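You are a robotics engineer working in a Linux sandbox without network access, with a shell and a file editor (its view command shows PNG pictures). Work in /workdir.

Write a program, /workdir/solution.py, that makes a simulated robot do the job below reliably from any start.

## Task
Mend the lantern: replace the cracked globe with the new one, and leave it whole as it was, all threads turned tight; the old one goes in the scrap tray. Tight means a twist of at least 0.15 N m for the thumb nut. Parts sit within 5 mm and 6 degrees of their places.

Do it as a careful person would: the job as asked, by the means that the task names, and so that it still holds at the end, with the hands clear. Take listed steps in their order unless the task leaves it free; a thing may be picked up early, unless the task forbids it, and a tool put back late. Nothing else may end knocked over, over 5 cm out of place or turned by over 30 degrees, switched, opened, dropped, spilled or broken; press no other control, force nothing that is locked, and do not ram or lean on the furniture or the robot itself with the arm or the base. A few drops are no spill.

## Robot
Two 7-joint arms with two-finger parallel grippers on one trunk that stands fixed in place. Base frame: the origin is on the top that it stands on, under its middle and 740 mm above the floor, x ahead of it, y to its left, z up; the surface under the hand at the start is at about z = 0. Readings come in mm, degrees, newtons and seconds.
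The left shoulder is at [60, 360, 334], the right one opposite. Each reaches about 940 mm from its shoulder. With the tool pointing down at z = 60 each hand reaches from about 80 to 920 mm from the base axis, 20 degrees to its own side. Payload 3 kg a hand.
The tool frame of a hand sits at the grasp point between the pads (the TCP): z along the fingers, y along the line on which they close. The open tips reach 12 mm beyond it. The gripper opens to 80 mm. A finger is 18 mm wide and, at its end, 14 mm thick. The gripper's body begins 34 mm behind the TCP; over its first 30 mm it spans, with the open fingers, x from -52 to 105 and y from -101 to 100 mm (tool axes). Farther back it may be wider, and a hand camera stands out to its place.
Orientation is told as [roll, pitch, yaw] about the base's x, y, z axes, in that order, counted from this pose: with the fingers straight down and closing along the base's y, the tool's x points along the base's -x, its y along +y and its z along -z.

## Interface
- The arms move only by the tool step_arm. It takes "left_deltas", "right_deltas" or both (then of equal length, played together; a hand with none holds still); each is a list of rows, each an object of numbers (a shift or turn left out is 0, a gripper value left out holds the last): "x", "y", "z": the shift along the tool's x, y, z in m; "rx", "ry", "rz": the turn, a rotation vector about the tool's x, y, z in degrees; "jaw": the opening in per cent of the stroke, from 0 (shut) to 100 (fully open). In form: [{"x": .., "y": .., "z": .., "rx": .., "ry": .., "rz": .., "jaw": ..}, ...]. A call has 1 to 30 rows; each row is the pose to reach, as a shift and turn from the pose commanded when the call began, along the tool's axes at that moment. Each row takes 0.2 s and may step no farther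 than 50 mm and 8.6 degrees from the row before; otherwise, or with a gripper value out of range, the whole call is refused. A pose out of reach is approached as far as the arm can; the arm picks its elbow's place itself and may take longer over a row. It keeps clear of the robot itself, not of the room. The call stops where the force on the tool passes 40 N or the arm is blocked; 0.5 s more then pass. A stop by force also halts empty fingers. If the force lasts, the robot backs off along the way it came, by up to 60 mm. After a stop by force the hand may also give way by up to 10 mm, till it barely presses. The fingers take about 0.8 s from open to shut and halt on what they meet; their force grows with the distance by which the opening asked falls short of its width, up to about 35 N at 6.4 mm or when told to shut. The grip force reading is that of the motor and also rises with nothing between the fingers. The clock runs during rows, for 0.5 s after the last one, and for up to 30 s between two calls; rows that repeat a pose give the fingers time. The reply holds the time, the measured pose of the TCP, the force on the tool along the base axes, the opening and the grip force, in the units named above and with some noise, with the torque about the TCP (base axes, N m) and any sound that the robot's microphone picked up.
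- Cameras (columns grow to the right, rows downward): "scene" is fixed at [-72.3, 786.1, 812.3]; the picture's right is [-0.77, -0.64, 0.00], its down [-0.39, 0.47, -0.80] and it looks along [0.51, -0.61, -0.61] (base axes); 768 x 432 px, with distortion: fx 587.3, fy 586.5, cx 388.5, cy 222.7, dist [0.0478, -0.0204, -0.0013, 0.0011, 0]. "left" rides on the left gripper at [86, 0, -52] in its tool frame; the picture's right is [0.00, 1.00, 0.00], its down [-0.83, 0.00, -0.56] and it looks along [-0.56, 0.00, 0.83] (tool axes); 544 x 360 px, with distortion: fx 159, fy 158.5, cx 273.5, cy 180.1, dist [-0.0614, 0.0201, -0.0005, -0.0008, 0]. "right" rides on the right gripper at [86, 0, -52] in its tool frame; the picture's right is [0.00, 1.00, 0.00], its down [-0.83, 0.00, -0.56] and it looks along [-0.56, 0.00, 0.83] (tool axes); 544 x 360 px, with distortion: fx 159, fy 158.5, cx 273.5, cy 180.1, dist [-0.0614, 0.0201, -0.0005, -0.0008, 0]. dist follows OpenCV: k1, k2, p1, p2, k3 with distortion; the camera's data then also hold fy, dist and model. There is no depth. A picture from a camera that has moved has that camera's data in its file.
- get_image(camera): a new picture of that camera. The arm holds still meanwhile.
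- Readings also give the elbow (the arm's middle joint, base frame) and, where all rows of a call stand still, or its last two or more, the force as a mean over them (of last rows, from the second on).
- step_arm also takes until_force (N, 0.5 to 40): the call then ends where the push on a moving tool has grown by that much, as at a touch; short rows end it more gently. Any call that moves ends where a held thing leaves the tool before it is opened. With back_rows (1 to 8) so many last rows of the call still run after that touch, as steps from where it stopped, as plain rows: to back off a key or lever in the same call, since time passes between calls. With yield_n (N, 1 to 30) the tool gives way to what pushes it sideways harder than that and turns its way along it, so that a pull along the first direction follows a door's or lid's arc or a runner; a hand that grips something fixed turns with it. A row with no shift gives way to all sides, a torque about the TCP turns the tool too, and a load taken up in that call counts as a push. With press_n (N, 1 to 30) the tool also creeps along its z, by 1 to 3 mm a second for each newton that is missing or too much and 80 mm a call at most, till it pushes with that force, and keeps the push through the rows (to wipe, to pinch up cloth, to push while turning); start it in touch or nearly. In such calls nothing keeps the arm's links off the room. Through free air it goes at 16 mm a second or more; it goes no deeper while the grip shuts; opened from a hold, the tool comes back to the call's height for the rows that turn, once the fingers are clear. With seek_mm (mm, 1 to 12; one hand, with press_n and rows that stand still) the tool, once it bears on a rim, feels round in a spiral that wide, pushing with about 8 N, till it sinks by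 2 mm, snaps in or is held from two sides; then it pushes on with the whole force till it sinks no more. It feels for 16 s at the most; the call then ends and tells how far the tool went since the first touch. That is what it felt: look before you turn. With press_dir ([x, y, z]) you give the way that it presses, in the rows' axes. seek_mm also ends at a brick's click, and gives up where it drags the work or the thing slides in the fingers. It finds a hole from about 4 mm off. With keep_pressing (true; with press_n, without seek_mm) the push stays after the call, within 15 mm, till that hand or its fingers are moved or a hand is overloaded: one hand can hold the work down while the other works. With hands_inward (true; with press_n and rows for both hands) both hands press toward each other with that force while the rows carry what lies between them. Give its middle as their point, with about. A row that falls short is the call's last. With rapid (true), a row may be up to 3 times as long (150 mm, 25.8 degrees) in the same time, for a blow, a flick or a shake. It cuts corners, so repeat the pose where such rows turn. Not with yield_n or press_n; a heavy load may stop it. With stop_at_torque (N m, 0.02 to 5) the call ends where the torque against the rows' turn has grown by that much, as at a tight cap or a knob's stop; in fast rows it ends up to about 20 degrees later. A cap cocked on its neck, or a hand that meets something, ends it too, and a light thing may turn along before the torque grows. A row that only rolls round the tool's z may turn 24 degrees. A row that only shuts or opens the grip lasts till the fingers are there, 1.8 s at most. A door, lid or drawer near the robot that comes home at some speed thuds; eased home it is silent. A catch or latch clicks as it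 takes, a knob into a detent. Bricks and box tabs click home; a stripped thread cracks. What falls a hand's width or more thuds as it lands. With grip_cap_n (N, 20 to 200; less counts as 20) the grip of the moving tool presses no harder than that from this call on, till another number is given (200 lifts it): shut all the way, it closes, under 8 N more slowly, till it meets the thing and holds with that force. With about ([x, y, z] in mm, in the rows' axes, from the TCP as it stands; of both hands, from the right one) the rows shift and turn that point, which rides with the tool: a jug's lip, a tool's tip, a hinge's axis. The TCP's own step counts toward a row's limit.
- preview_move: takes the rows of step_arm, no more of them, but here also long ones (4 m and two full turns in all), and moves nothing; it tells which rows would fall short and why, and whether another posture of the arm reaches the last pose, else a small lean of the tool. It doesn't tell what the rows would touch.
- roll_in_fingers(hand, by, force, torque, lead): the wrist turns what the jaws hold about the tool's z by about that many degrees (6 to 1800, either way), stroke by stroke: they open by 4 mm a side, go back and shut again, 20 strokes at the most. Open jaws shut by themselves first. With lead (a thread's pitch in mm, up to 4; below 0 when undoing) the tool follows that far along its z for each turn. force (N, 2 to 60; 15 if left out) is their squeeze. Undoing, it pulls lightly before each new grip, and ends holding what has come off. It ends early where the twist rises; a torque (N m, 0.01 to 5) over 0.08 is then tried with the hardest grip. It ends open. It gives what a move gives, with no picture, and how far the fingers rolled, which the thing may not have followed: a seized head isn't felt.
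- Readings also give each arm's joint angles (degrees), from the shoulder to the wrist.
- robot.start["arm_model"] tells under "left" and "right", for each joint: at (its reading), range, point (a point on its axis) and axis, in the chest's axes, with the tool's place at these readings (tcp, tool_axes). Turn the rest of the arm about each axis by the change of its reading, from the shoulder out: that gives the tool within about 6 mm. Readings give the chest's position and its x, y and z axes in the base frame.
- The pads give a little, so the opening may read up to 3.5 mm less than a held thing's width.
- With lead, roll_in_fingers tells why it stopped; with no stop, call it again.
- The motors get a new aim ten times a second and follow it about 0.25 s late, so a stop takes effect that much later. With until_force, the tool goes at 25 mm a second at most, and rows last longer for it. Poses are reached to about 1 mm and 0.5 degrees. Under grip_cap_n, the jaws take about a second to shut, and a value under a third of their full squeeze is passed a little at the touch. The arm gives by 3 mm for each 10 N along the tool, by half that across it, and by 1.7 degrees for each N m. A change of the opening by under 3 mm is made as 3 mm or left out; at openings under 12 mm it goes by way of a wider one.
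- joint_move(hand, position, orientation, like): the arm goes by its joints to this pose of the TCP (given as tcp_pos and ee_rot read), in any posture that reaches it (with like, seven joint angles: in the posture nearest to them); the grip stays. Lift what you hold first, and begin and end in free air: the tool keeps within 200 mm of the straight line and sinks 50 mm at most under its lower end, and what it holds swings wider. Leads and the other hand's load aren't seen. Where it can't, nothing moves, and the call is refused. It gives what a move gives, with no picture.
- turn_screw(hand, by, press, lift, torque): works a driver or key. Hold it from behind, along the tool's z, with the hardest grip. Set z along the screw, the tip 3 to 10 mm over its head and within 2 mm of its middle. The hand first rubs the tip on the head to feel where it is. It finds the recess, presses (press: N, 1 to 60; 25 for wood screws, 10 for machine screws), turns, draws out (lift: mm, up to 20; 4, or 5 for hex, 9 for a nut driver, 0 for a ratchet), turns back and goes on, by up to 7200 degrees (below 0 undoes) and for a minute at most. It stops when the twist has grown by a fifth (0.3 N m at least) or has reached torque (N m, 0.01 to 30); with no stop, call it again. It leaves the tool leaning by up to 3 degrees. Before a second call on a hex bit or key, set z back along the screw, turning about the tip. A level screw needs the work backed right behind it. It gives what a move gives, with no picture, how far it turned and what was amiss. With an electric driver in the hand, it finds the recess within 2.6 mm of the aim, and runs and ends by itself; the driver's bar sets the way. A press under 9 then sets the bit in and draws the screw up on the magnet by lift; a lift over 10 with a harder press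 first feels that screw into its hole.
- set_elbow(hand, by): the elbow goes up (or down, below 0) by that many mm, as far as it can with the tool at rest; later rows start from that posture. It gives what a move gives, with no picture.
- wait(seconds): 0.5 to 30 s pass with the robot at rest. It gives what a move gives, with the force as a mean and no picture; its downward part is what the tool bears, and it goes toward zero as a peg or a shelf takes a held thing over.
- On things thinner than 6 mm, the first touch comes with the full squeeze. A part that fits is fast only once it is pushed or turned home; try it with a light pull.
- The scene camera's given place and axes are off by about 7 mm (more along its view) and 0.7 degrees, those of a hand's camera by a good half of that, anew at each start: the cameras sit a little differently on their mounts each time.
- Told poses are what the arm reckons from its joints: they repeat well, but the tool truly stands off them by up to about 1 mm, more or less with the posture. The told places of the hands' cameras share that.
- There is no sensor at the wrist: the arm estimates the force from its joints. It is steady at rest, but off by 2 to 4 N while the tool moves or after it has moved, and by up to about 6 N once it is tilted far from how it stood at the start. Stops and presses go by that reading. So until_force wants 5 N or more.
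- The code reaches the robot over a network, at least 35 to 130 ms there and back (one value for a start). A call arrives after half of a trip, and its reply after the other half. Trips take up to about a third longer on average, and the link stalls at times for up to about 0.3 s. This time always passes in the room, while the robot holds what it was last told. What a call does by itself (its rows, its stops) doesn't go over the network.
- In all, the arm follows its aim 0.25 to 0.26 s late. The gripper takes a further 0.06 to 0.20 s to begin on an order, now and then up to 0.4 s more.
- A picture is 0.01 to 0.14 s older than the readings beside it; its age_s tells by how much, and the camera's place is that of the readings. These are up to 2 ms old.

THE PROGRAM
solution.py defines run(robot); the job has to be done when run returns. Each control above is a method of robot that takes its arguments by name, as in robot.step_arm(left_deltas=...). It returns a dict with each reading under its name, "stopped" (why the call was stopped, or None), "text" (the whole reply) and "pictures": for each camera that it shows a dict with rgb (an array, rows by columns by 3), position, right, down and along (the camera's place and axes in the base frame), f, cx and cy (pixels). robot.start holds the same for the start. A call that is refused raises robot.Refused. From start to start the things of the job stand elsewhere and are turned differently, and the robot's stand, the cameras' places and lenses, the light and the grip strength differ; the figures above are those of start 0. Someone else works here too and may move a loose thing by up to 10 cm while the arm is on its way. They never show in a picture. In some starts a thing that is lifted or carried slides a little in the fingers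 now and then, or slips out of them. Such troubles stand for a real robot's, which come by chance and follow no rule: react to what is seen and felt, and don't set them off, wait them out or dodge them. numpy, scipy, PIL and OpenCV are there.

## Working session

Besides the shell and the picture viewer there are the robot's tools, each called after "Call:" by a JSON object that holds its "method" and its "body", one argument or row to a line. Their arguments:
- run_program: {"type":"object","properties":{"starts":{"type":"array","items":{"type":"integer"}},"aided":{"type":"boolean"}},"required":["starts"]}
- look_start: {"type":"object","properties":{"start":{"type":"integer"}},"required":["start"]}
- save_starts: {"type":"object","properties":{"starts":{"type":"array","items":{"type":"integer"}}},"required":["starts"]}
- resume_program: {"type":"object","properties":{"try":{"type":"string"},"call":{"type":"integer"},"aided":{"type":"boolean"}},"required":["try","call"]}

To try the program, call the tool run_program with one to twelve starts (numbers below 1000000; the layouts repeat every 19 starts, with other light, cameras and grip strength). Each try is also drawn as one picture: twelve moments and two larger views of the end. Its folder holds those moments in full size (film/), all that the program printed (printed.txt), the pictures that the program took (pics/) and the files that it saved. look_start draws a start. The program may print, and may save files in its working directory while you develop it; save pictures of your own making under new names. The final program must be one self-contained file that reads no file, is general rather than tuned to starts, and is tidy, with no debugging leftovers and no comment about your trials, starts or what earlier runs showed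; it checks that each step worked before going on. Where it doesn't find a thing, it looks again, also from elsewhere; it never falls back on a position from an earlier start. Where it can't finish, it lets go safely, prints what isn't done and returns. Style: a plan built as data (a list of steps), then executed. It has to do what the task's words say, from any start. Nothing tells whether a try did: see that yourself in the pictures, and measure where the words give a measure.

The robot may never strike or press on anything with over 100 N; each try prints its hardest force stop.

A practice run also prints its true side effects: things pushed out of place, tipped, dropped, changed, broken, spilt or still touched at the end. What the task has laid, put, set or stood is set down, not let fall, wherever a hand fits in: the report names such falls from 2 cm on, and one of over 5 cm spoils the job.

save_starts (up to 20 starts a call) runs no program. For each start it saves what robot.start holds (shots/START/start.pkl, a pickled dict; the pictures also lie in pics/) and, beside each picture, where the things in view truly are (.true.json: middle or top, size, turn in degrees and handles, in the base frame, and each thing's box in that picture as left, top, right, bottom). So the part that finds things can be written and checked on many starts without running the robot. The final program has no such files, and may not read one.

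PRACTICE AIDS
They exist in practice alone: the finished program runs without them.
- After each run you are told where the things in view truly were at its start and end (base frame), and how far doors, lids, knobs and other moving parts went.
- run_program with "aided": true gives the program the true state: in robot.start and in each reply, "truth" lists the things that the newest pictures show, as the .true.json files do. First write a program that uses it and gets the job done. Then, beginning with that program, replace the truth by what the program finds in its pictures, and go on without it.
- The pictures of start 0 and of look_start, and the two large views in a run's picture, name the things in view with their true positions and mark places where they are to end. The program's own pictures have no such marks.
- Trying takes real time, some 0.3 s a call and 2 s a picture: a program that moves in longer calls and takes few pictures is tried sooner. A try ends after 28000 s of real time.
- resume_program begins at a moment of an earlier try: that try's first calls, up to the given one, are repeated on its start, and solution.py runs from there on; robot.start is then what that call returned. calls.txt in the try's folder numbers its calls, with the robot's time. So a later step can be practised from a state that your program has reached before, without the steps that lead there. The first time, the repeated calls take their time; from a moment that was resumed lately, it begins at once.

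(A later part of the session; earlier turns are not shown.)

```bash
cd /workdir; cat src/a_head* src/b_arm* src/c_parts*
```

```text
"""Mend the lantern: take it apart, scrap the cracked globe, fit the new one, build it up again.

The right arm does the work and finds everything with its own camera. Lengths are in mm, angles in
degrees, places in the base frame. A hand pose is [x, y, z, azimuth, tilt]: the camera's side of the
hand faces the azimuth, and the fingers lean that way from straight down by the tilt.
"""
from contextlib import suppress
from dataclasses import dataclass, replace
from functools import cached_property, partial
from itertools import cycle, product

import cv2
import numpy as np
from scipy import ndimage
from scipy.spatial.transform import Rotation

UP = np.array([0.0, 0.0, 1.0])
FINGERS_DOWN = np.diag([-1.0, 1.0, -1.0])


class Trouble(Exception):
    """A step did not work out."""


class Slipped(Trouble):
    """The part is no longer in the fingers."""


# ---------------------------------------------------------------- poses and the arm's model

def wrap(angle):
    return (angle + 180.0) % 360.0 - 180.0


def unit(v):
    return v / np.maximum(np.linalg.norm(v, axis=-1, keepdims=True), 1e-9)


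def grid(*spans):
    return np.stack(np.meshgrid(*spans, indexing="ij"), -1).astype(float)


def heading(angle):
    return np.array([np.cos(np.radians(angle)), np.sin(np.radians(angle)), 0.0])


def bearing(v):
    return float(np.degrees(np.arctan2(v[1], v[0])))


def apart(a, b):
    """Distance as seen from above."""
    return np.hypot(a[..., 0] - b[..., 0], a[..., 1] - b[..., 1])


def tool_axes(azimuth, tilt):
    """The tool's axes as columns, for one hand pose or an array of them."""
    a, t = np.broadcast_arrays(np.radians(azimuth), np.radians(tilt))
    x = np.stack([np.cos(t) * np.cos(a), np.cos(t) * np.sin(a), np.sin(t)], -1)
    z = np.stack([np.sin(t) * np.cos(a), np.sin(t) * np.sin(a), -np.cos(t)], -1)
    return np.stack([x, np.cross(z, x), z], -1)


def make_pose(point, azimuth, tilt):
    shape = np.broadcast_shapes(np.shape(point)[:-1], np.shape(azimuth), np.shape(tilt))
    pose = np.empty(shape + (5,))
    pose[..., :3], pose[..., 3], pose[..., 4] = point, azimuth, tilt
    return pose


def drawn_back(pose, by):
    """The pose moved backward along the fingers."""
    return make_pose(pose[..., :3] - by * tool_axes(pose[..., 3], pose[..., 4])[..., 2], pose[..., 3], pose[..., 4])


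def at_height(pose, z):
    pose = np.array(pose, float)
    pose[..., 2] = z
    return pose


def raised(pose, by):
    return at_height(pose, pose[..., 2] + by)


class Chain:
    """Kinematics of one arm, for many postures at once."""

    # Spheres round the hand and wrist, in the tool frame: x, y, z, radius.
    HAND = np.array([[0, y, -64, 33] for y in (-72, -36, 0, 36, 72)]
                    + [[-34, 0, -50, 20], [90, 0, -64, 24], [55, 0, -85, 18],
                       [0, 0, -115, 48], [0, -55, -125, 36], [0, 0, -165, 50], [0, 0, -210, 54]], float)

    def __init__(self, start, hand):
        model = start["arm_model"][hand]
        chest, origin = np.array(start["chest axes"], float).T, np.array(start["chest position"], float)
        self.at, self.range = np.array(model["at"], float), np.array(model["range"], float)
        self.points = np.array(model["point"]) @ chest.T + origin
        self.axes = unit(np.array(model["axis"]) @ chest.T)
        self.tcp = chest @ model["tcp"] + origin
        self.tool = Rotation.from_matrix(chest @ np.array(model["tool_axes"]).T).as_matrix()
        self.shoulder = self.points[0]
        self.cross = np.cross(np.eye(3), self.axes[:, None])

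    def forward(self, q):
        """TCP, tool axes, joint points and joint axes for postures q (n by 7)."""
        angle = np.radians(q - self.at)[..., None, None]
        turns = np.eye(3) + np.sin(angle) * self.cross + (1 - np.cos(angle)) * (self.cross @ self.cross)
        rot, shift = np.eye(3)[None], np.zeros((len(q), 3))
        points, axes = np.empty((2, len(q), 7, 3))
        for j in range(7):
            points[:, j], axes[:, j] = rot @ self.points[j] + shift, rot @ self.axes[j]
            rot = rot @ turns[:, j]
            shift = points[:, j] - rot @ self.points[j]
        return rot @ self.tcp + shift, rot @ self.tool, points, axes

    def reach(self, q, poses, rounds):
        """Postures for the poses by least joint motion, as the arm finds them, and the miss in mm."""
        goal = tool_axes(poses[..., 3], poses[..., 4])
        for _ in range(rounds):
            tcp, tool, points, axes = self.forward(q)
            turn = Rotation.from_matrix(goal @ tool.transpose(0, 2, 1)).as_rotvec()
            error = np.concatenate([(poses[..., :3] - tcp) / 1000, turn], 1)
            jac = np.concatenate([np.cross(axes, tcp[:, None] - points) / 1000, axes], 2)
            step = jac @ np.linalg.solve(jac.transpose(0, 2, 1) @ jac + 1e-5 * np.eye(6), error[..., None])
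            step = np.degrees(step[..., 0])
            q = q + step * np.minimum(1, 20 / np.abs(step).max(1).clip(1e-9))[:, None]
            q = q.clip(self.range[:, 0], self.range[:, 1])
        return q, 1000 * np.linalg.norm(error * [1, 1, 1, 0.2, 0.2, 0.2], axis=1)

    def postures(self, poses):
        """Elbow-up postures for each pose: (index of the pose, joint angles)."""
        seeds = np.array([[-swing * 0.7, 30, swing, 110, wrist, 70, roll] for swing in (-45, 0, 45)
                          for wrist, roll in ((0, -90), (0, 30), (70, 30), (-70, -30))], float)
        index = np.repeat(np.arange(len(poses)), len(seeds))
        q = np.tile(seeds, (len(poses), 1))
        away = poses[index, :2] - self.shoulder[:2]
        q[:, 0] += np.degrees(np.arctan2(away[:, 1], away[:, 0])) * self.axes[0, 2]
        q, miss = self.reach(q, poses[index], 22)
        good = (miss < 0.5) & (self.margin(q) > 8) & (np.abs(q[:, 2]) < 85)
        index, q = index[good], q[good]
        _, first = np.unique(np.column_stack([index, np.round(q[:, [2, 4, 6]] / 30)]), axis=0, return_index=True)
        return index[first], q[first]

    def margin(self, q):
        return np.minimum(q - self.range[:, 0], self.range[:, 1] - q).min(-1)

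    def margin_ahead(self, q, new):
        """Degrees left to the limits that the joints move toward between two postures."""
        left = np.where(new > q, self.range[:, 1] - new, new - self.range[:, 0])
        return np.where(np.abs(new - q) > 0.3, left, 90).min(-1)

    def spheres(self, q, opening):
        """Centres and radii of spheres that cover the hand and, the last nine, the forearm."""
        tcp, tool, points, axes = self.forward(q)
        fingers = [[0, side * (opening / 2 + out), z, radius] for side in (-1, 1)
                   for out, z, radius in ((7, 3, 9), (16, -18, 12))]
        hand = np.vstack([self.HAND, fingers])
        wrist, along, pin = points[:, 4], axes[:, 4], axes[:, 5]
        arm = [(wrist - 25 * pin, 56), (wrist + 25 * pin, 56), (wrist + 75 * pin, 56),
               (wrist - 90 * along + 85 * pin, 42), (wrist - 170 * along + 55 * pin, 48),
               (wrist - 240 * along, 62), (wrist - 320 * along, 64),
               (points[:, 3] + 55 * axes[:, 3], 64), (points[:, 3] - 55 * axes[:, 3], 64)]
        centres = tcp[:, None] + hand[:, :3] @ tool.transpose(0, 2, 1)
        return (np.concatenate([centres, np.stack([c for c, _ in arm], 1)], 1),
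                np.concatenate([hand[:, 3], [r for _, r in arm]]))


class Arm:
    """Moves one arm and keeps its latest readings."""

    def __init__(self, robot, hand):
        self.robot, self.hand, self.reply = robot, hand, robot.start
        self.chain = Chain(robot.start, hand)

    def read(self, name):
        return np.array(self.reply[f"{self.hand}_{name}"], float)

    @property
    def joints(self):
        return self.read("joint angles")

    @property
    def width(self):
        return float(self.read("gripper_width"))

    @property
    def tcp(self):
        return self.read("tcp_pos")

    @property
    def axes(self):
        return Rotation.from_euler("xyz", self.read("ee_rot"), degrees=True).as_matrix() @ FINGERS_DOWN

    @property
    def pose(self):
        axes = self.axes
        facing = np.cross(UP, axes[:, 1])
        return make_pose(self.tcp, bearing(facing), np.degrees(np.arctan2(axes[:, 2] @ unit(facing), -axes[2, 2])))

    def call(self, name, **arguments):
        try:
            self.reply = getattr(self.robot, name)(**arguments)
        except self.robot.Refused as refusal:
            raise Trouble(f"{name} was refused: {refusal}") from refusal
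        if "left the tool" in (self.reply["stopped"] or ""):
            raise Slipped("it slipped out of the fingers")
        return self.reply["stopped"]

    def rows(self, rows, **options):
        return self.call("step_arm", **{f"{self.hand}_deltas": rows}, **options)

    def try_move(self, *poses, step=30.0, opening=None, **options):
        """Go straight from pose to pose, at most `step` a row. Returns why it stopped, or None.

        The turn to the first pose takes the shorter way round; later ones are taken as written.
        """
        way = np.array(poses, float)
        last = self.pose
        last[3] = way[0, 3] - wrap(way[0, 3] - last[3])
        path = []
        for k, pose in enumerate(way):
            span = pose - last
            if k < len(way) - 1 and np.abs(span).max() < 1.5:
                continue
            count = int(np.ceil(max(np.linalg.norm(span[:3]) / step, np.linalg.norm(span[3:]) / 7.0, 1)))
            path += [last + span * n / count for n in range(1, count + 1)]
            last = pose
        while path:
            tcp, axes, rows, first = self.tcp, self.axes, [], path[0]
            while path and len(rows) < 30 and np.abs(path[0] - first)[3:].sum() < 160:
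                pose = path.pop(0)
                turn = Rotation.from_matrix(axes.T @ tool_axes(*pose[3:])).as_rotvec(degrees=True)
                values = [*(axes.T @ (pose[:3] - tcp) / 1000), *turn]
                rows.append(dict(zip(("x", "y", "z", "rx", "ry", "rz"), map(float, values))))
                if opening is not None:
                    rows[-1]["jaw"] = opening / 0.8
            stopped = self.rows(rows, **options)
            if stopped:
                return stopped
            if np.linalg.norm(self.tcp - pose[:3]) > 5 or np.abs(wrap(self.pose - pose)[3:]).max() > 3:
                return "it fell short"
        return None

    def move(self, *poses, **options):
        stopped = self.try_move(*poses, **options)
        if stopped:
            raise Trouble(f"the {self.hand} arm did not get there: {stopped}")

    def settle(self, pose, within=0.3):
        """Correct the pose until it is met closely."""
        for _ in range(4):
            turn = Rotation.from_matrix(self.axes.T @ tool_axes(*pose[3:])).magnitude()
            if np.linalg.norm(self.tcp - pose[:3]) < within and np.degrees(turn) < within:
                break
            self.move(pose)

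    def jaws(self, opening):
        self.rows([{"jaw": opening / 0.8}])

    def swing_to(self, q):
        """Go by the joints to this posture."""
        tcp, tool, _, _ = self.chain.forward(q[None])
        angles = Rotation.from_matrix(tool[0] @ FINGERS_DOWN).as_euler("xyz", degrees=True)
        stopped = self.call("joint_move", hand=self.hand, position=tcp[0].tolist(),
                            orientation=angles.tolist(), like=q.tolist())
        if stopped:
            raise Trouble(f"the {self.hand} arm did not get there: {stopped}")


# ---------------------------------------------------------------- the lantern's parts

ROD_TOP = 258.5
NUT_HOME = 248.2   # height of the nut's foot when it is screwed down
TRAY_FLOOR = 4.0
ON_ITS_SIDE = 30.0   # a part that would be set down with more lean than this is laid on its side
SIDE_TILT = 65.0   # the rod would meet the palm of a hand that took the guard or a globe from above


@dataclass(frozen=True)
class Shape:
    """A round body. Circles: (radius, height) of its edges. Solids: (low, high, their radii, bore)."""
    circles: tuple
    solids: tuple = ()

    @property
    def radius(self):
        return max(radius for radius, _ in self.circles)

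    @property
    def height(self):
        return max(height for _, height in self.circles)

    def with_on_top(self, other, seat):
        return Shape(self.circles + tuple((radius, height + seat) for radius, height in other.circles),
                     self.solids + tuple((low + seat, high + seat, *rest) for low, high, *rest in other.solids))


@dataclass(frozen=True, eq=False)
class Part:
    name: str
    shape: Shape
    colour: str
    patch: tuple            # radius and height of a ring on it that has this colour
    seat: float             # height of its foot where it is put on the lantern
    tip: float              # the fingertips reach down to this height over its foot
    width: float            # opening of the fingers on it
    opening: float          # opening to come and go with
    tilt: float = 0.0
    short: float = 3.0      # a leaning hand stays up to this far short of its axis
    foot_tip: float = 0.0   # the fingertips reach up to this height when they come from its foot
    slack: float = 12.0     # it is home when it bears within this height over its seat
    period: float = 0.0     # it goes back turned as it was, give or take this angle (0: any turn will do)
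    leans: tuple = (0, 90)  # it can rest with its axis at these angles to the vertical
    two_way: bool = False   # both ends are alike
    plain: tuple = ()       # circles on its top that show no edge, where its underside would
    outline: tuple = ()     # circles that span its silhouette, if its colour sets that off well


BASE = Shape(((41.3, 117), (26, 122.5), (63.5, 48.5), (63.5, 0)),
             ((0, 48.5, 63.5, 63.5, 0), (48.5, 80, 63.5, 40, 0), (112, 117, 41.3, 41.3, 0)))
GLASS = Shape(((29.2, 82), (29.2, 48), (29.2, 34), (29.2, 0)))

NUT = Part("thumb nut",
           Shape(((3, 14), (11.5, 14), (12.5, 5), (7, 0), (3, 0)), ((5, 13.5, 12.5, 12.5, 0), (0, 5, 7, 7, 0))),
           "brass", patch=(7.5, 9.5), seat=254.3, tip=2.5, width=23.7, opening=46,
           foot_tip=12.3, slack=2.1, leans=(0, 90, 180), plain=((6.5, 14), (7.3, 14), (8, 14)),
           outline=((11.5, 14), (12.5, 13), (12.5, 5), (7, 0)))
CAP = Part("vent cap", Shape(((3.5, 16), (23, 17), (23, 0), (3.5, 1)), ((0, 17, 23, 23, 5),)),
           "grey", patch=(14, 8.5), seat=231.5, tip=2.5, width=44.6, opening=70,
           period=360, two_way=True)
SHADE = Part("lantern shade",
             Shape(((54, 2.2), (10.8, 24), (3.5, 23)), ((0, 12, 54, 11, 5), (12, 24, 10.8, 10.8, 5))),
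             "green", patch=(38, 6), seat=208, tip=13.5, width=21.2, opening=48, period=360, leans=(0,))
GUARD = Part("globe guard",
             Shape(((21, 97.5), (36.4, 86.5), (36.5, 3), (32.5, 3)),
                   ((84, 97.5, 24, 24, 21), (82, 86.5, 36.4, 36.4, 21))),
             "grey", patch=(22.5, 93), seat=118, tip=87.8, width=47.5, opening=80, tilt=SIDE_TILT,
             short=5.5, foot_tip=16, period=90, leans=(0, 90, 180))
NEW_GLOBE = Part("new globe", GLASS, "grey", patch=(29, 41), seat=118, tip=60, width=57, opening=80,
                 tilt=SIDE_TILT, short=0, slack=2.1, two_way=True)
OLD_GLOBE = replace(NEW_GLOBE, name="cracked globe")


@dataclass(frozen=True)
class Lie:
    """How a round thing lies: the middle of its foot, and the direction from foot to top."""
    foot: np.ndarray
    axis: np.ndarray

    @property
    def lean(self):
        return float(np.degrees(np.arccos(np.clip(self.axis[2], -1, 1))))

    @property
    def on_side(self):
        return abs(self.axis[2]) < 0.98

    def at(self, height):
        return self.foot + height * self.axis

    def ring(self, radius, height, count=24):
        first = unit(np.cross(self.axis, np.eye(3)[np.abs(self.axis).argmin()]))
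        angle = np.linspace(0, 2 * np.pi, count, endpoint=False)[:, None]
        return self.at(height) + radius * (np.cos(angle) * first + np.sin(angle) * np.cross(self.axis, first))

    def lowest(self, shape):
        slope = np.hypot(*self.axis[:2])
        return min(self.at(height)[2] - radius * slope for radius, height in shape.circles + ((0, 0),))


def standing(foot):
    return Lie(np.array(foot, float), UP)


def resting(part, spot, axis):
    """The part on the surface at `spot`, with its coloured ring over that spot."""
    lie = Lie(spot - part.patch[1] * axis, axis)
    return Lie(lie.foot + UP * (spot[2] - lie.lowest(part.shape)), axis)


def tip_depth(tilt):
    """How far the fingertips' lowest edge lies under the TCP."""
    return 12 * abs(np.cos(np.radians(tilt))) + 9 * abs(np.sin(np.radians(tilt)))


def tip_lead(tilt):
    """How far that edge lies ahead of the TCP."""
    return 12 * abs(np.sin(np.radians(tilt))) - 9 * abs(np.cos(np.radians(tilt)))


def body_depth(tilt):
    """How far the rest of the hand reaches under the TCP."""
    return (Chain.HAND[:, 3] - Chain.HAND[:, :3] @ tool_axes(0, tilt)[2]).max()


@dataclass(frozen=True)
class Hold:
    """A part in the fingers: its foot and axis in the tool frame."""
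    part: Part
    foot: np.ndarray
    axis: np.ndarray

    @classmethod
    def of(cls, part, lie, tcp, axes):
        return cls(part, (lie.foot - tcp) @ axes, lie.axis @ axes)

    @classmethod
    def planned(cls, part, lie, azimuth, tilt, short):
        """The hold of a hand that takes the part across its round side, at the end that faces the hand."""
        axes = tool_axes(azimuth, tilt)
        level = cls.of(part, lie, lie.foot, axes).level
        along = part.tip + tip_depth(level) if abs(level) < 100 else part.foot_tip - tip_depth(level)
        short = max(short, min(tip_lead(level), part.short))
        tcp = lie.at(along) + short * np.sign(round(level)) * np.cross(axes[:, 1], lie.axis)
        tcp[2] = max(tcp[2], lie.lowest(part.shape) + max(tip_depth(tilt), body_depth(tilt)) + 1.5)
        return cls.of(part, lie, tcp, axes)

    @property
    def level(self):
        """The hand's tilt at which the part is upright."""
        return float(np.degrees(np.arctan2(self.axis[0], -self.axis[2])))

    def lie(self, tcp, axes):
        return Lie(tcp + axes @ self.foot, axes @ self.axis)

    def pose(self, foot, azimuth, tilt):
        return make_pose(foot - tool_axes(azimuth, tilt) @ self.foot, azimuth, tilt)

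    @cached_property
    def landing(self):
        """How the part is set down: upright, or else on its side, as nearly as the hand's bulk allows.

        Gives the degrees that it falls short by, the hand's tilt and the height of the part's foot.
        """
        options = []
        for tilt in np.arange(-50, 80) + self.level % 1:
            lie = self.lie(np.zeros(3), tool_axes(0, tilt))
            height = -lie.lowest(self.part.shape)
            if height > body_depth(tilt) + 1:
                options.append((min(lie.lean, ON_ITS_SIDE + abs(lie.lean - 90)), tilt, height + lie.foot[2]))
        return min(options)

    @property
    def lands_upright(self):
        return self.landing[0] < ON_ITS_SIDE

    def down_on(self, spot, azimuth):
        _, tilt, height = self.landing
        return self.pose(spot + UP * height, azimuth, tilt)
```

```bash
cd /workdir; cat src/e_view.py src/f_world.py
```

```text
# ---------------------------------------------------------------- pictures

HAND_ROW = 296   # from this row on, a picture shows the gripper's body


def ramp(values, zero, one):
    return ((values - zero) / (one - zero)).clip(0, 1)


@dataclass
class Camera:
    mount: np.ndarray         # shift and turn from its told place to its true one
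    wood: np.ndarray = None   # the hue of the table top as this camera sees it


class View:
    """A picture of the hand's camera, with its edges and colours."""

    def __init__(self, picture, arm, camera):
        self.picture, self.camera = picture, camera
        self.position = np.array(picture["position"], float)
        self.axes = np.column_stack([picture[name] for name in ("right", "down", "along")])
        self.open = np.ones(picture["rgb"].shape[:2], np.float32)
        self.hide_hand(arm)
        rgb = cv2.GaussianBlur(picture["rgb"].astype(np.float32), (0, 0), 0.7)
        hue = np.log(rgb[..., :2] + 4) - np.log(rgb[..., 1:] + 4)
        if camera.wood is None:
            table = grid(range(150, 600, 10), range(-400, 100, 10), [0]).reshape(-1, 3)
            camera.wood = np.median(self.sample(hue, self.project(table)), 0)
        red, yellow = np.moveaxis(hue - camera.wood, -1, 0)
        glare = ramp(rgb[..., 1], 200, 220) * ramp(rgb[..., 1] - rgb[..., 2], 45, 75)
        self.colours = {"wood": ramp(np.abs(red), 0.13, 0.09) * ramp(yellow, -0.15, -0.10) * ramp(yellow, 0.3, 0.2),
                        "green": ramp(red, -0.4, -0.55),
                        "red": ramp(red, 0.25, 0.45),
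                        "brass": np.maximum(ramp(yellow - 0.7 * red.clip(0), 0.12, 0.35) * ramp(red, -0.45, -0.3), glare),
                        "grey": ramp(red + yellow, -0.08, -0.3) * ramp(red, -0.55, -0.4) * ramp(red, 0.25, 0.1)}
        grain = unit(np.exp([camera.wood.sum(), camera.wood[1], 0]).astype(np.float32))
        plain = rgb - 0.6 * (rgb @ grain)[..., None] * grain
        self.slopes = [cv2.Sobel(plain, cv2.CV_32F, *order) / 8 for order in ((1, 0), (0, 1))]

    def hide(self, points):
        corners = cv2.convexHull(self.project(points).clip(-500, 1000).astype(np.int32))
        cv2.fillConvexPoly(self.open, corners, 0)

    def hide_hand(self, arm):
        def box(*spans):
            return arm.tcp + grid(*spans).reshape(-1, 3) @ arm.axes.T

        for side in (-1, 1):
            inner = arm.width / 2
            tip = box((-11, 11), side * np.array([inner - 1, inner + 16]), (-10, 13))
            self.hide(tip)
            self.hide(np.vstack([box((-11, 11), side * np.array([inner + 1, inner + 17]), (-8, 8)),
                                 box((-12, 14), side * np.array([inner + 4, inner + 42]), (-36, -30))]))
        self.open[HAND_ROW:] = 0

    def project(self, points, shift=0.0):
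        """Column and row of points; far off the picture for those behind the camera."""
        mount = self.camera.mount + shift
        ray = (points - self.position) @ self.axes - mount[..., :3]
        ray = ray - np.cross(np.radians(mount[..., 3:]), ray)
        x, y = np.moveaxis((ray[..., :2] / ray[..., 2:].clip(1e-3)).clip(-3, 3), -1, 0)
        picture = self.picture
        k1, k2, p1, p2, k3 = picture["dist"]
        r2 = x * x + y * y
        gain = 1 + r2 * (k1 + r2 * (k2 + r2 * k3))
        column = picture["cx"] + picture["f"] * (x * gain + 2 * p1 * x * y + p2 * (r2 + 2 * x * x))
        row = picture["cy"] + picture["fy"] * (y * gain + 2 * p2 * x * y + p1 * (r2 + 2 * y * y))
        return np.where(ray[..., 2:] > 1, np.stack([column, row], -1), -1000)

    @staticmethod
    def sample(image, pixels):
        flat = pixels.reshape(-1, 2).astype(np.float32)
        grid = np.pad(flat, ((0, 1024 - len(flat) % 1024), (0, 0))).reshape(-1, 1024, 2)
        values = cv2.remap(image, grid, None, cv2.INTER_LINEAR).reshape(-1, *image.shape[2:])
        return values[:len(flat)].reshape(pixels.shape[:-1] + image.shape[2:])

    def shows(self, colour, points):
        """How much each point has this colour, and how far it is in sight."""
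        pixels = self.project(points)
        return self.sample(self.colours[colour], pixels), self.sample(self.open, pixels)

    def hide_part(self, shape, lie):
        self.hide(np.vstack([lie.ring(radius + 2, height) for radius, height in shape.circles]))

    def edge(self, pixels, normals):
        """How much more the colour changes along the normals than across them."""
        gx, gy = (self.sample(slope, pixels) for slope in self.slopes)
        nx, ny = normals[..., :1], normals[..., 1:]
        return (np.linalg.norm(gx * nx + gy * ny, axis=-1) - np.linalg.norm(gy * nx - gx * ny, axis=-1)).clip(0)

    def contrast(self, colour, bodies):
        """How much more of the colour lies just inside than outside the outlines of bodies (n by points by 3).

        Gives that for each side of each outline, and how far the side is in sight.
        """
        pixels, ways = self.project(bodies), np.array([heading(angle)[:2] for angle in range(0, 360, 15)])
        outermost = np.take_along_axis(pixels, (pixels @ ways.T).argmax(1)[..., None], 1)
        offsets = np.arange(-2.5, 3)
        across = outermost[:, :, None] + offsets[:, None] * ways[:, None]
        return self.sample(self.colours[colour], across) @ -np.sign(offsets) / 3, self.sample(self.open, across).min(-1)


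class Match:
    """Lays the circles of a round shape onto the edges in some views.

    A try is 11 numbers: a shift of the foot along `basis`, a turn about the first two directions
    of the basis, and a change of the camera's mount.
    """

    def __init__(self, views, shape, lie, basis=None):
        self.views, self.lie = views, lie
        self.basis = np.eye(3) if basis is None else basis
        points = np.vstack([lie.ring(radius, height, int(np.clip(2 * radius, 16, 60))) - lie.foot
                            for radius, height in shape.circles])
        tangents = unit(np.cross(lie.axis, points))
        shown = [~self.covered(shape, points, view) for view in views]
        self.outlines = [np.stack([points[keep], points[keep] + tangents[keep] / 10]) for keep in shown]

    def covered(self, shape, points, view):
        """Which points the shape itself hides from the camera."""
        toward = unit(view.position - self.lie.foot - points)
        rise = toward @ self.lie.axis + 1e-9
        hidden = np.zeros(len(points), bool)
        for low, high, low_radius, high_radius, bore in shape.solids:
            crossings = (np.linspace(low + 0.3, high - 0.3, 8) - (points @ self.lie.axis)[:, None]) / rise[:, None]
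            way = np.hstack([crossings, np.tile(np.geomspace(2, 80, 10), (len(points), 1))]).clip(0)
            ray = points[:, None] + way[..., None] * toward[:, None]
            height = ray @ self.lie.axis
            radius = np.linalg.norm(ray - height[..., None] * self.lie.axis, axis=-1)
            wall = np.interp(height, [low, high], [low_radius, high_radius]) - 0.1
            hidden |= ((height > low + 0.1) & (height < high - 0.1) & (radius < wall) & (radius > bore + 0.1)).any(1)
        return hidden

    def placed(self, tries):
        turns = Rotation.from_rotvec(tries[:, 3:5] @ self.basis[:2], degrees=True).as_matrix()
        return self.lie.foot + tries[:, :3] @ self.basis, turns

    def trace(self, tries):
        """For each view: the view, pixels and normals of the outline (tries by points by 2)."""
        feet, turns = self.placed(tries)
        for view, outline in zip(self.views, self.outlines):
            points = feet[:, None] + outline[:, None] @ turns.transpose(0, 2, 1)
            pixels, ahead = view.project(points, tries[:, None, 5:])
            yield view, pixels, unit(ahead - pixels)[..., ::-1] * [1, -1]

    def scores(self, tries):
        """The share of the outline in sight that lies on an edge."""
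        total, count = 0.0, 15.0
        for view, pixels, normals in self.trace(tries):
            seen, edge = view.sample(view.open, pixels), view.edge(pixels, normals)
            total, count = total + (seen * edge / (edge + 2.5)).sum(1), count + seen.sum(1)
        return total / count

    def scan(self, *spans):
        """The best try of a grid over the first numbers, and its score."""
        tries = np.pad(grid(*spans).reshape(-1, len(spans)), ((0, 0), (0, 11 - len(spans))))
        scores = self.scores(tries)
        return tries[scores.argmax()], scores.max()

    def refine(self, first, spread, reaches=(2.5, 2, 1.5, 1.5)):
        """Draw the outline to the nearest edges; `spread` tells how far each number may stray."""
        spread = np.pad(np.array(spread, float), (0, 11 - len(spread)))
        now = first
        for reach in reaches:
            offsets = np.arange(-reach, reach + 0.1, 0.25)
            slopes, misses, weights = [], [], []
            for view, pixels, normals in self.trace(now + np.vstack([np.zeros(11), np.eye(11) / 100])):
                normal = normals[0]
                across = pixels[0, :, None] + offsets[:, None] * normal[:, None]
                edge = view.edge(across, normal[:, None]) * view.sample(view.open, across)
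                best = (edge * np.exp(-0.25 * (offsets / reach) ** 2)).argmax(1)
                peak = edge.max(1) * (np.abs(offsets[best]) < reach - 0.1)
                slopes.append(100 * ((pixels[1:] - pixels[0]) * normal).sum(-1).T * spread)
                misses.append(offsets[best])
                weights.append(peak / (peak + 4) * view.sample(view.open, pixels[0]))
            slope, miss, weight = map(np.concatenate, (slopes, misses, weights))
            strayed, step = (now - first) / spread.clip(1e-9), np.zeros(11)
            for scale in (2.0, 1.0, 0.6, 0.4):
                trust = weight / (1 + ((miss - slope @ step) / scale) ** 2) ** 2
                step = np.linalg.solve(slope.T * trust @ slope + np.eye(11), slope.T * trust @ miss - strayed)
            now = now + step * spread
        return now

    def result(self, best):
        """The lie of a try, and its score."""
        feet, turns = self.placed(best[None])
        return Lie(feet[0], turns[0] @ self.lie.axis), float(self.scores(best[None])[0])


# ---------------------------------------------------------------- what stands where

CELL = 5.0
CELLS = grid(np.arange(-100, 900, CELL), np.arange(-700, 700, CELL), [0])[:, :, 0]
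FIXED_HEIGHT = 270.0   # whatever stands at or beyond the table's edges is taken to be this high
SURE = 0.3             # the score from which a match counts
BEYOND_DOUBT = 0.42    # the score that ends a search


def votes(views, colour, height, blur):
    """How much most views show this colour at that height over each cell; NaN where none sees it."""
    shares = []
    for view in views:
        share, seen = view.shows(colour, CELLS + UP * height)
        share, seen = (ndimage.gaussian_filter(image, blur / CELL) for image in (share * seen, seen))
        shares.append(np.where(seen > 0.6, share / seen.clip(0.1), np.nan))
    shares = np.sort(shares, 0)
    return np.take_along_axis(shares, ((np.isfinite(shares).sum(0) - 1) // 3).clip(0)[None], 0)[0]


def peaks(scores, count, spacing, least):
    scores, found = np.nan_to_num(scores), []
    while len(found) < count and scores.max() > least:
        found.append(CELLS[np.unravel_index(scores.argmax(), scores.shape)].copy())
        scores = np.where(apart(CELLS, found[-1]) < spacing, least, scores)
    return found


def span(reach, step):
    return step * np.arange(-round(reach / step), round(reach / step) + 1)


def upright_basis(axis):
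    across = unit(np.cross(UP, axis + [1e-6, 0, 0]))
    return np.array([UP, across, np.cross(UP, across)])


def any_axes(part):
    """The directions that the axis of a resting part may have."""
    axes = [UP] + [-UP] * (180 in part.leans)
    if 90 in part.leans:
        axes += [heading(yaw) for yaw in np.arange(0, 180 if part.two_way else 360, 7.5 if part.tilt else 15)]
    return axes


def on_lantern(foot):
    return foot[2] > 110


def colour_share(views, part, lie):
    share, seen = np.hstack([view.shows(part.colour, lie.ring(*part.patch)) for view in views])
    return (share * seen).sum() / (seen.sum() + 1)


def likeness(views, part, lie, edge_score):
    """The score of the edges, lessened for edges on a plain face and where the part's colour is not there."""
    if part.plain:
        edge_score -= Match(views, Shape(part.plain, part.shape.solids), lie).scores(np.zeros((1, 11)))[0] / 2
    return edge_score * (0.4 + 0.6 * ramp(colour_share(views, part, lie), 0.03, 0.3))


def outline_scores(views, part, lie, shifts):
    """How well the part's silhouette fits the views, for each shift of its lie."""
    bodies = np.vstack([lie.ring(*circle) for circle in part.outline]) + shifts[:, None]
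    contrast, seen = np.concatenate([view.contrast(part.colour, bodies) for view in views], -1)
    return (contrast * seen).sum(1) / (seen.sum(1) + 2)


def fit_outline(views, part, lie):
    """The lie of a part on its side at which its silhouette fits best, and a score on the scale of `likeness`."""
    for reach, step, swings in ((24, 3, [0]), (3, 1, [0, -6, 6]), (1, 0.5, [0, -3, 3])):
        shifts, found = grid(span(reach, step), span(reach, step), [0]).reshape(-1, 3), []
        for swing in swings:
            axis = turned(lie.axis, swing)
            swung = Lie(lie.at(part.patch[1]) - part.patch[1] * axis, axis)
            scores = outline_scores(views, part, swung, shifts) - abs(swing) / 400
            found.append((Lie(swung.foot + shifts[scores.argmax()], axis), scores.max()))
        lie, score = best_of(found)
    return lie, 0.8 * score - 0.1


def best_of(found):
    return max(found, key=lambda item: item[1], default=(None, 0.0))


def tray_outline(margin):
    """Points round the tray's rim, in its own axes."""
    half = np.array([75.0, 60.0, 0.0]) + [margin, margin, 0]
    corners = half * [[1, 1, 0], [-1, 1, 0], [-1, -1, 0], [1, -1, 0], [1, 1, 0]]
    return np.vstack([np.linspace(a, b, 9, endpoint=False) for a, b in zip(corners, corners[1:])])


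def turned(points, yaw):
    return points @ Rotation.from_euler("z", yaw, degrees=True).as_matrix().T


class World:
    """What is known of the table and the things on it."""

    def __init__(self):
        self.lantern = self.tray = self.tray_yaw = self.free = self.wall = None
        self.stack = {OLD_GLOBE: OLD_GLOBE.seat, GUARD: GUARD.seat, SHADE: SHADE.seat, CAP: CAP.seat, NUT: NUT_HOME}
        self.loose = {}                 # part: how it lies on the table
        self.lost = {NEW_GLOBE: None}   # part: where it was last
        self.avoided = []               # spots where something was in the way
        self.background = []            # views of the table before anything was put on it

    def lie(self, part):
        return standing(self.lantern + UP * self.stack[part]) if part in self.stack else self.loose[part]

    def drop(self, part):
        """Forget where a part is."""
        for record in (self.stack, self.loose, self.lost):
            record.pop(part, None)

    def lose(self, part, last):
        self.drop(part)
        self.lost[part] = last

    def place(self, part, lie):
        self.drop(part)
        if on_lantern(lie.foot):
            self.stack[part] = lie.foot[2]
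        else:
            self.loose[part] = lie

    def in_tray(self, point):
        return bool((np.abs(turned(point - self.tray, -self.tray_yaw)[:2]) < [70, 55]).all())

    def surface(self, point):
        return np.append(point[:2], TRAY_FLOOR * self.in_tray(point))

    def lantern_shape(self, without=None):
        shape = BASE
        for part, seat in self.stack.items():
            if part != without:
                shape = shape.with_on_top(part.shape, seat)
        return shape

    def posts(self, without=None):
        """Upright cylinders that cover the things on the table: x, y, radius, top, bottom."""
        body = [(64, 55, 0), (52, 75, 0), (40, 85, 0), (42, 125, 95), (12, 185, 0), (4, ROD_TOP, 0)]
        body += [(part.shape.radius, seat + part.shape.height, seat)
                 for part, seat in self.stack.items() if part != without]
        posts = [(*self.lantern[:2], *size) for size in body]
        posts += [(x, y, 4, 30, 0) for x, y, _ in self.tray + turned(tray_outline(-2), self.tray_yaw)]
        posts += [(x, y, 30, 30, 0) for x, y, _ in self.avoided]
        for part, lie in self.loose.items():
            if part != without:
                radius, height = part.shape.radius, part.shape.height
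                top = max(lie.foot[2], lie.at(height)[2]) + radius * np.hypot(*lie.axis[:2])
                posts += [(*lie.at(share * height)[:2], radius, top, 0) for share in (0.2, 0.8)]
        return posts

    def neighbour(self, part):
        """The loose part that stands most in the way to this one, if any does."""
        gaps = {other: apart(lie.foot, self.lie(part).foot) - other.shape.radius - other.shape.height / 2
                for other, lie in self.loose.items() if other != part and not self.in_tray(lie.foot)}
        return min((other for other in gaps if gaps[other] < 110), key=gaps.get, default=None)

    @staticmethod
    def cell(points):
        index = ((points[..., :2] - CELLS[0, 0, :2]) / CELL).round().astype(int).clip(0, np.array(CELLS.shape[:2]) - 1)
        return index[..., 0], index[..., 1]

    def room_at(self, points):
        """Distance from the table's edges and from what is fixed on it."""
        return self.free[self.cell(points)]

    # Finding things in pictures.

    def map_table(self, views):
        """The table is what can be reached from the lantern without crossing anything large and grey."""
        blocked = (np.nan_to_num(votes(views, "grey", 40, 10), nan=1) > 0.25) & (apart(CELLS, self.lantern) > 85)
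        patches, _ = ndimage.label(blocked)
        blocked &= np.bincount(patches.ravel())[patches] * CELL ** 2 > 130 ** 2
        regions, _ = ndimage.label(ndimage.binary_opening(~blocked, np.ones((9, 9))))
        table = regions == regions[self.cell(self.lantern)]
        self.free = CELL * ndimage.distance_transform_edt(np.pad(table, 1))[1:-1, 1:-1]
        self.wall = CELLS[self.free > 100, 0].max() + 100

    def match_lantern(self, views, near, reach, step):
        """The lantern's foot and the score. The guard is left out, since it has play on its seat."""
        match = Match(views, self.lantern_shape(without=GUARD), standing(near))
        first, _ = match.scan(span(reach, step), span(reach, step))
        lie, score = match.result(match.refine(first, [step, step]))
        return lie.foot, score

    def note_lantern(self, foot, score):
        """Take a new sighting; the better it agrees with those before, the more it is averaged with them."""
        if score < SURE:
            raise Trouble("the lantern is not in sight")
        known = foot if self.lantern is None else self.lantern
        self.lantern = known + np.interp(apart(foot, known), [1, 3], [0.4, 1]) * (foot - known)

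    def find_lantern(self, views):
        found = [self.match_lantern(views, spot, 36, 3) for spot in peaks(votes(views, "green", 40, 20), 3, 70, 0.2)]
        self.note_lantern(*best_of(found))

    def follow_lantern(self, views):
        self.note_lantern(*self.match_lantern(views, self.lantern, 6, 1.5))

    def find_tray(self, views):
        """The tray is where its rim has red on the inside only."""
        outlines = np.stack([tray_outline(-6), tray_outline(6)]) + UP * 30

        def best(centres, yaw):
            red, seen = np.stack([view.shows("red", centres[:, None, None] + turned(outlines, yaw)) for view in views], 1)
            scores = ((red[:, :, 0] - red[:, :, 1]) * seen.min(2)).sum((0, 2)) / (seen.min(2).sum((0, 2)) + 10)
            return scores.max(), tuple(centres[scores.argmax()]), yaw

        offsets = grid(span(48, 4), span(48, 4), [0]).reshape(-1, 3)
        spots = peaks(votes(views, "red", 20, 40), 1, 1, 0.1)
        score, centre, yaw = max((best(spot + offsets, yaw) for spot in spots for yaw in range(0, 180, 6)), default=[0] * 3)
        if score < SURE:
            raise Trouble("the scrap tray is not in sight")
        self.tray, self.tray_yaw = np.array(centre), yaw

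    def likely_spots(self, views, part):
        """Places on the table that have the part's colour and belong to nothing else."""
        height, blur = min(part.shape.height / 2, part.patch[1]), part.shape.radius / 1.7
        scores = votes(views, part.colour, height, blur)
        if self.background:
            scores -= ndimage.maximum_filter(np.nan_to_num(votes(self.background, part.colour, height, blur)), 7)
        scores[(self.free < part.shape.radius / 2) | (apart(CELLS, self.lantern) < 60 + part.shape.radius / 2)] = 0
        if part.colour == "grey":
            for other, lie in self.loose.items():
                scores[apart(CELLS, lie.at(other.shape.height / 2)) < other.shape.radius + 10] = 0
        if self.lost[part] is not None:
            scores /= 1 + apart(CELLS, self.lost[part]) / 300
        return peaks(scores, 5, 1.3 * part.shape.radius + 10, 0.03)

    def match_lie(self, views, part, near, axes):
        """The best way for the part to rest on the table about `near`, and its score."""
        rough, found = [], []
        for axis in axes:
            lie = resting(part, self.surface(near), axis)
            if part.outline and lie.on_side:
                found.append(fit_outline(views, part, lie))
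            else:
                match = Match(views, part.shape, lie, upright_basis(axis))
                rough.append((match, *match.scan([0], span(24, 2), span(24, 2))))
        for match, first, _ in sorted(rough, key=lambda item: -item[2])[:5]:
            lie, score = match.result(match.refine(first, [0.2, 3, 3, 5 * match.lie.on_side], (3.5, 2.5, 2, 1.5)))
            if part.outline:
                score *= 0.5 + 0.5 * ramp(outline_scores(views, part, lie, np.zeros((1, 3)))[0], 0.35, 0.6)
            found.append((lie, likeness(views, part, lie, score)))
        return best_of(found)

    def match_any_lie(self, views, part, near):
        """The same for a part that may lie any way. One on its side is also tried end for end."""
        found = [self.match_lie(views, part, near, any_axes(part))]
        lie = found[0][0]
        if lie.on_side and not part.outline:
            found.append(self.match_lie(views, part, lie.at(part.shape.height - part.patch[1]), [-lie.axis]))
        return max(found, key=lambda item: item[1] + colour_share(views, part, item[0]) / 2)

    def match_on_rod(self, views, part, expected):
        """The height at which the part best fits onto the rod, and the score."""
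        found = []
        for height in np.arange(NUT_HOME if part == NUT else part.seat, part.seat + 6.5, 2):
            match = Match(views, part.shape, standing(self.lantern + UP * height), upright_basis(UP))
            lie, score = match.result(match.refine(np.zeros(11), [0.7, 0.7, 0.7]))
            found.append((float(lie.foot[2]), likeness(views, part, lie, score)))
        return max(found, key=lambda item: item[1] - abs(item[0] - expected) / 150)

    def note_missing(self, view):
        """Names the things at whose places the view shows the bare table, and forgets where such parts are."""
        def bare(colour, points):
            (own, seen), (wood, _) = view.shows(colour, points), view.shows("wood", points)
            return (wood * seen * ramp(own, 0.25, 0.05)).mean()

        probes = [("lantern", "green", standing(self.lantern).ring(55, 40)),
                  ("scrap tray", "red", self.tray + turned(tray_outline(-10), self.tray_yaw) + UP * 20)]
        gone = [name for name, colour, points in probes if bare(colour, points) > 0.25]
        for part, lie in list(self.loose.items()):
            if lie.lean < 10 and bare(part.colour, lie.ring(*part.patch)) > 0.65:
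                self.lose(part, lie.foot)
                gone.append(part.name)
        return gone
```

```bash
cd /workdir; cat src/d_plan.py
```

```text
# ---------------------------------------------------------------- routes

TRAVEL_HEIGHT = 400.0
BACK_OFF = 70.0
AZIMUTHS = np.arange(0.0, 360.0, 15.0)
# Upright cylinders that belong to the robot: x, y, radius, top. The first is the working arm's own base.
OWN_POSTS = [(60, -360, 90, 420), (0, 0, 50, 130), (60, 0, 30, 125), (-25, 0, 30, 300), (-65, 0, 30, 500),
             (-110, 0, 35, 900), (60, 360, 95, 140), (60, 360, 60, 720), (10, 305, 50, 390), (110, 415, 50, 390)]
AMPLE = np.repeat([30.0, 12.0, 40.0], [len(Chain.HAND), 4, 9])   # gaps for the hand, the fingers and the forearm
GOOD_ROOM, LEAST_ROOM = 0.3, -0.1
# Shapes of a carry: the share of the way that slopes, the least height of the rest, and the cost.
ARCS = np.array([[0.4, 0, 0], [0, 0, 0.03], [0, 240, 0.2]])


@dataclass(frozen=True)
class Route:
    """Poses to go through. Its room to joint limits and to what stands about is 1 if ample, 0 if none."""
    way: np.ndarray = None
    posture: np.ndarray = None   # joint angles at the first pose
    room: float = -np.inf
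    merit: float = -np.inf
    hold: Hold = None
    goal: np.ndarray = None


def best_route(routes):
    return max(routes, key=lambda route: route.merit, default=Route())


def free_lift(lie):
    """How far a part has to rise from here before it may go sideways."""
    if on_lantern(lie.foot):
        return max(ROD_TOP + 18 - lie.foot[2], 0.0)
    return 40.0 if lie.lean < 10 else 80.0


def outside(across, above):
    """Distance from a cylinder, given those from its side and its top; below 0 inside."""
    return np.hypot(across.clip(0), above.clip(0)) + np.maximum(across, above).clip(max=0)


class Routes:
    """Finds ways for the arm."""

    def __init__(self, chain, world):
        self.chain, self.world = chain, world
        self.failed = []   # grasps that did not work out

    def clearance(self, q, part, hold, working):
        """Room round the arm and what it holds. A hand that is `working` on the lantern may come near it."""
        world = self.world
        centres, radii = self.chain.spheres(q, part.opening if part else 80.0)
        heights, forearm = centres[..., 2], np.arange(len(radii)) >= len(radii) - 9
        gaps = np.minimum(outside(world.room_at(centres), heights - FIXED_HEIGHT), world.wall - centres[..., 0])
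        gaps[:, forearm] = np.minimum(gaps, heights)[:, forearm]
        room, lowest = ((gaps - radii) / AMPLE).min(1), (heights - radii).min()
        if hold:
            tcp, tool, _, _ = self.chain.forward(q)
            foot = tcp + tool @ hold.foot - UP * part.shape.radius * apart(tool @ hold.axis, UP)[:, None]
            room = np.minimum(room, outside(world.room_at(foot) - part.shape.radius, foot[:, 2] - FIXED_HEIGHT) / 15)
            lowest = min(lowest, foot[:, 2].min())
        for index, post in enumerate(np.array([(*post, 0) for post in OWN_POSTS] + world.posts(without=part))):
            radius, top, bottom = post[2:]
            if top < lowest - 40:
                continue
            gaps = outside(apart(centres, post) - radius, np.maximum(heights - top, bottom - heights)) - radii
            gaps /= AMPLE if top > 45 else AMPLE.clip(max=15)
            hand = gaps[:, ~forearm].min(1)
            if hold:
                hand = np.minimum(hand, outside(apart(foot, post) - radius - part.shape.radius, foot[:, 2] - top) / 15)
            if not (working and apart(post, world.lantern) < 1):
                room = np.minimum(room, hand)
            if index:
                room = np.minimum(room, gaps[:, forearm].min(1))
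        return room

    def follow(self, q, ways, part=None, hold=None, working=False):
        """Follow ways (n by k by 5) from postures q. Returns room, degrees of joint travel, last postures."""
        room, travel = np.ones(len(q)), np.zeros(len(q))
        for a, b in zip(ways.transpose(1, 0, 2)[:-1], ways.transpose(1, 0, 2)[1:]):
            count = int(np.ceil(max(np.linalg.norm((b - a)[:, :3], axis=1).max() / 45,
                                    np.abs(b - a)[:, 3:].max() / 14, 1)))
            for k in range(1, count + 1):
                new, miss = self.chain.reach(q, a + (b - a) * k / count, 3)
                travel += np.abs(new - q).max(1)
                q, margin = new, self.chain.margin_ahead(q, new)
                room = np.minimum.reduce([room, (margin - 4) / 22 - 2 * (miss > 4), (q[:, 3] - 32) / 20,
                                          self.clearance(q, part, hold, working)])
        return room, travel, q

    def posture(self, pose, now):
        """A posture for a pose in free air, not far from the present one."""
        _, q = self.chain.postures(pose[None])
        if not len(q):
            raise Trouble("a lookout is out of reach")
        return q[(self.chain.margin(q).clip(max=25) * 8 - np.abs(q[:, 2]) - np.abs(q - now).max(1) / 3).argmax()]

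    def circuit(self, spot, stations):
        """The best way down to a spot and through stations (distance, turn, tilt) that point at it."""
        poses = [drawn_back(make_pose(spot, AZIMUTHS + turn, tilt), distance) for distance, turn, tilt in stations]
        ways = np.stack([at_height(poses[0], TRAVEL_HEIGHT), *poses, at_height(poses[-1], TRAVEL_HEIGHT)], 1)
        index, q = self.chain.postures(ways[:, 0])
        if not len(q):
            return Route()
        room, travel, _ = self.follow(q, ways[index])
        merit = room - (travel + np.abs(q[:, 2])) / 1000
        return best_route(map(Route, ways[index], q, room, merit))

    def carries(self, hold, q, starts, goals, turn):
        """Ways on from lifted poses to set the part down at one of the goals, best turned by `turn`.

        Returns for each the index of its start, the way, the goal, its room and its cost.
        """
        part, working = hold.part, on_lantern(goals[0])
        keeps_turn = working and part.period and turn is not None
        turns = np.arange(-360.0, 361.0, 30.0) + (wrap(turn) if keeps_turn else 0)
        *picks, by = grid(range(len(q)), range(len(goals)), range(len(ARCS)),
                          turns[np.abs(turns) <= 270]).reshape(-1, 4).T
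        index, choice, arc = np.array(picks, int)
        first, goal, (slope, least, arc_cost) = starts[index], np.array(goals)[choice], ARCS[arc].T
        down = hold.down_on(goal, first[:, 3] + by)
        over, back = raised(down, free_lift(standing(goals[0]))), drawn_back(down, BACK_OFF)
        top = np.maximum.reduce([first[:, 2], over[:, 2], least])
        vias = [at_height(end + (slope * (end[:, 2] < top))[:, None] * (other - end), top)
                for end, other in ((first, over), (over, first))]
        ways = np.stack([first, *vias, over, down, back, at_height(back, TRAVEL_HEIGHT)], 1)
        room, travel, last = self.follow(q[index], ways[:, :4], part, hold)
        room_down, _, last = self.follow(last, ways[:, 3:5], part, hold, working)
        room_away, _, _ = self.follow(last, ways[:, 4:], part, None, working)
        cost = travel / 1000 + arc_cost + 0.15 * choice + hold.landing[0] / 25
        if not hold.lands_upright:   # the hand will have to lean both ways there to stand it up
            leans = np.stack([make_pose(down[:, :3], down[:, 3], tilt) for tilt in (down[:, 4], -25, 50)], 1)
            cost += 1 - self.follow(last, leans, part)[0].clip(-1)
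        if keeps_turn:
            cost += 0.9 * (np.abs(wrap((by - turn) * 360 / part.period)) > 1)
        return index, ways, goal, np.minimum.reduce([room, room_down, room_away]), cost

    def way_out(self, grasp, lie):
        """Where a part is taken first: straight up, or back along the fingers from beside something tall."""
        world, back = self.world, 0.0
        if not (on_lantern(lie.foot) or world.in_tray(lie.foot)):
            back = BACK_OFF * (min(apart(lie.foot, world.lantern) - 64, world.room_at(lie.foot)) < 90)
        return at_height(drawn_back(grasp, back), grasp[..., 2] + free_lift(lie))

    def carry(self, hold, q, start, goals, turn):
        """The best way on with a part in the hand."""
        lifted = self.way_out(start, hold.lie(start[:3], tool_axes(*start[3:])))
        _, _, q = self.follow(q[None], np.array([[start, lifted]]))
        _, ways, goal, room, cost = self.carries(hold, q, lifted[None], goals, turn)
        best = (room - cost - 10 * (room < LEAST_ROOM)).argmax()
        return Route(ways[best], q[0], room[best], room[best] - cost[best], hold, goal[best])

    def fetch(self, part, lie, goals, turn=None, azimuths=AZIMUTHS, tilt=None, short=0.0):
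        """The best way to a part, from one of the azimuths, that also leads on to one of the goals."""
        tilt = part.tilt if tilt is None else tilt
        hold = Hold.planned(part, lie, azimuths[0], tilt, short)
        grasp = hold.pose(lie.foot, azimuths, tilt)
        near = drawn_back(grasp, BACK_OFF)
        ways = np.stack([at_height(near, TRAVEL_HEIGHT), near, grasp, self.way_out(grasp, lie)], 1)
        index, q = self.chain.postures(ways[:, 0])
        if not len(q):
            return Route()
        ways = ways[index]
        room, travel, last = self.follow(q, ways, part, working=on_lantern(lie.foot))
        if room.max() < LEAST_ROOM:
            return Route()
        cost = (travel / 4 + np.abs(q[:, 2])) / 1000
        for failed in self.failed:
            cost += 0.4 * (np.abs(wrap(ways[:, 2] - failed)).max(1) < 20)
        keep = np.argsort(cost - room)[:24 // len(goals)]
        index, _, goal, room_on, cost_on = self.carries(hold, last[keep], ways[keep, -1], goals, turn)
        index = keep[index]
        room = np.minimum(room[index], room_on)
        merit = room - cost[index] - cost_on - 10 * (room < LEAST_ROOM)
        best = merit.argmax()
        return Route(ways[index[best]], q[index[best]], room[best], merit[best], hold, goal[best])

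    def rescue(self, part, lie):
        """The best way to take a part that is tipped or hemmed in, so as to stand it on an open spot.

        A small one that lies too close to something for that is taken anyhow, and put down as it lay.
        """
        goals = self.spots(part, 200)[:3]
        tilts = (-28.0, -10.0, 10.0, 30.0, 40.0, 50.0) + (SIDE_TILT,) * bool(part.tilt)
        sides = bearing(lie.axis) + np.array([[0.0], [180.0]]) if lie.on_side else [AZIMUTHS]
        route = best_route(self.fetch(part, lie, goals, None, azimuths, tilt)
                           for azimuths, tilt in product(sides, tilts))
        if route.room < GOOD_ROOM / 2 and not part.tilt:
            lump = standing(self.world.surface(lie.at(part.shape.height / 2)))
            goals = [goal for goal in goals if apart(goal, lump.foot) > 50] or goals
            anyhow = best_route(self.fetch(part, lump, goals, None, AZIMUTHS, tilt, short)
                                for tilt, short in product(tilts, (0.0, 6.0)))
            if anyhow.room > route.room + 0.1:
                return anyhow
        return route

    def spots(self, part, wished, shunned=()):
        """Free spots within easy reach, the best first: near the lantern, but `wished` away from anything tall."""
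        world = self.world
        posts = world.posts(without=part) + [(*spot[:2], 30, 90, 0) for spot in (world.tray, *shunned)]
        posts += [(*last[:2], 100, other.shape.height, 0) for other, last in world.lost.items() if last is not None]
        to_tall, to_low = world.free - 20, np.inf
        for post in np.array(posts, float):
            gaps = apart(CELLS, post) - post[2]
            to_tall, to_low = (np.minimum(to_tall, gaps), to_low) if post[3] > 45 else (to_tall, np.minimum(to_low, gaps))
        lack = np.maximum((150 if part.tilt else 120) - to_tall, part.shape.radius + 40 - to_low)
        stretch = np.abs(apart(CELLS, self.chain.shoulder) - 520) - 110
        faults = 25 * lack.clip(0) + 4 * (wished - to_tall).clip(0) + 2 * stretch.clip(0) + apart(CELLS, world.lantern)
        return peaks(-faults, 4, 110, -faults.min() - 350)

    def parking(self, part, *shunned):
        return self.spots(part, 0, shunned)
```

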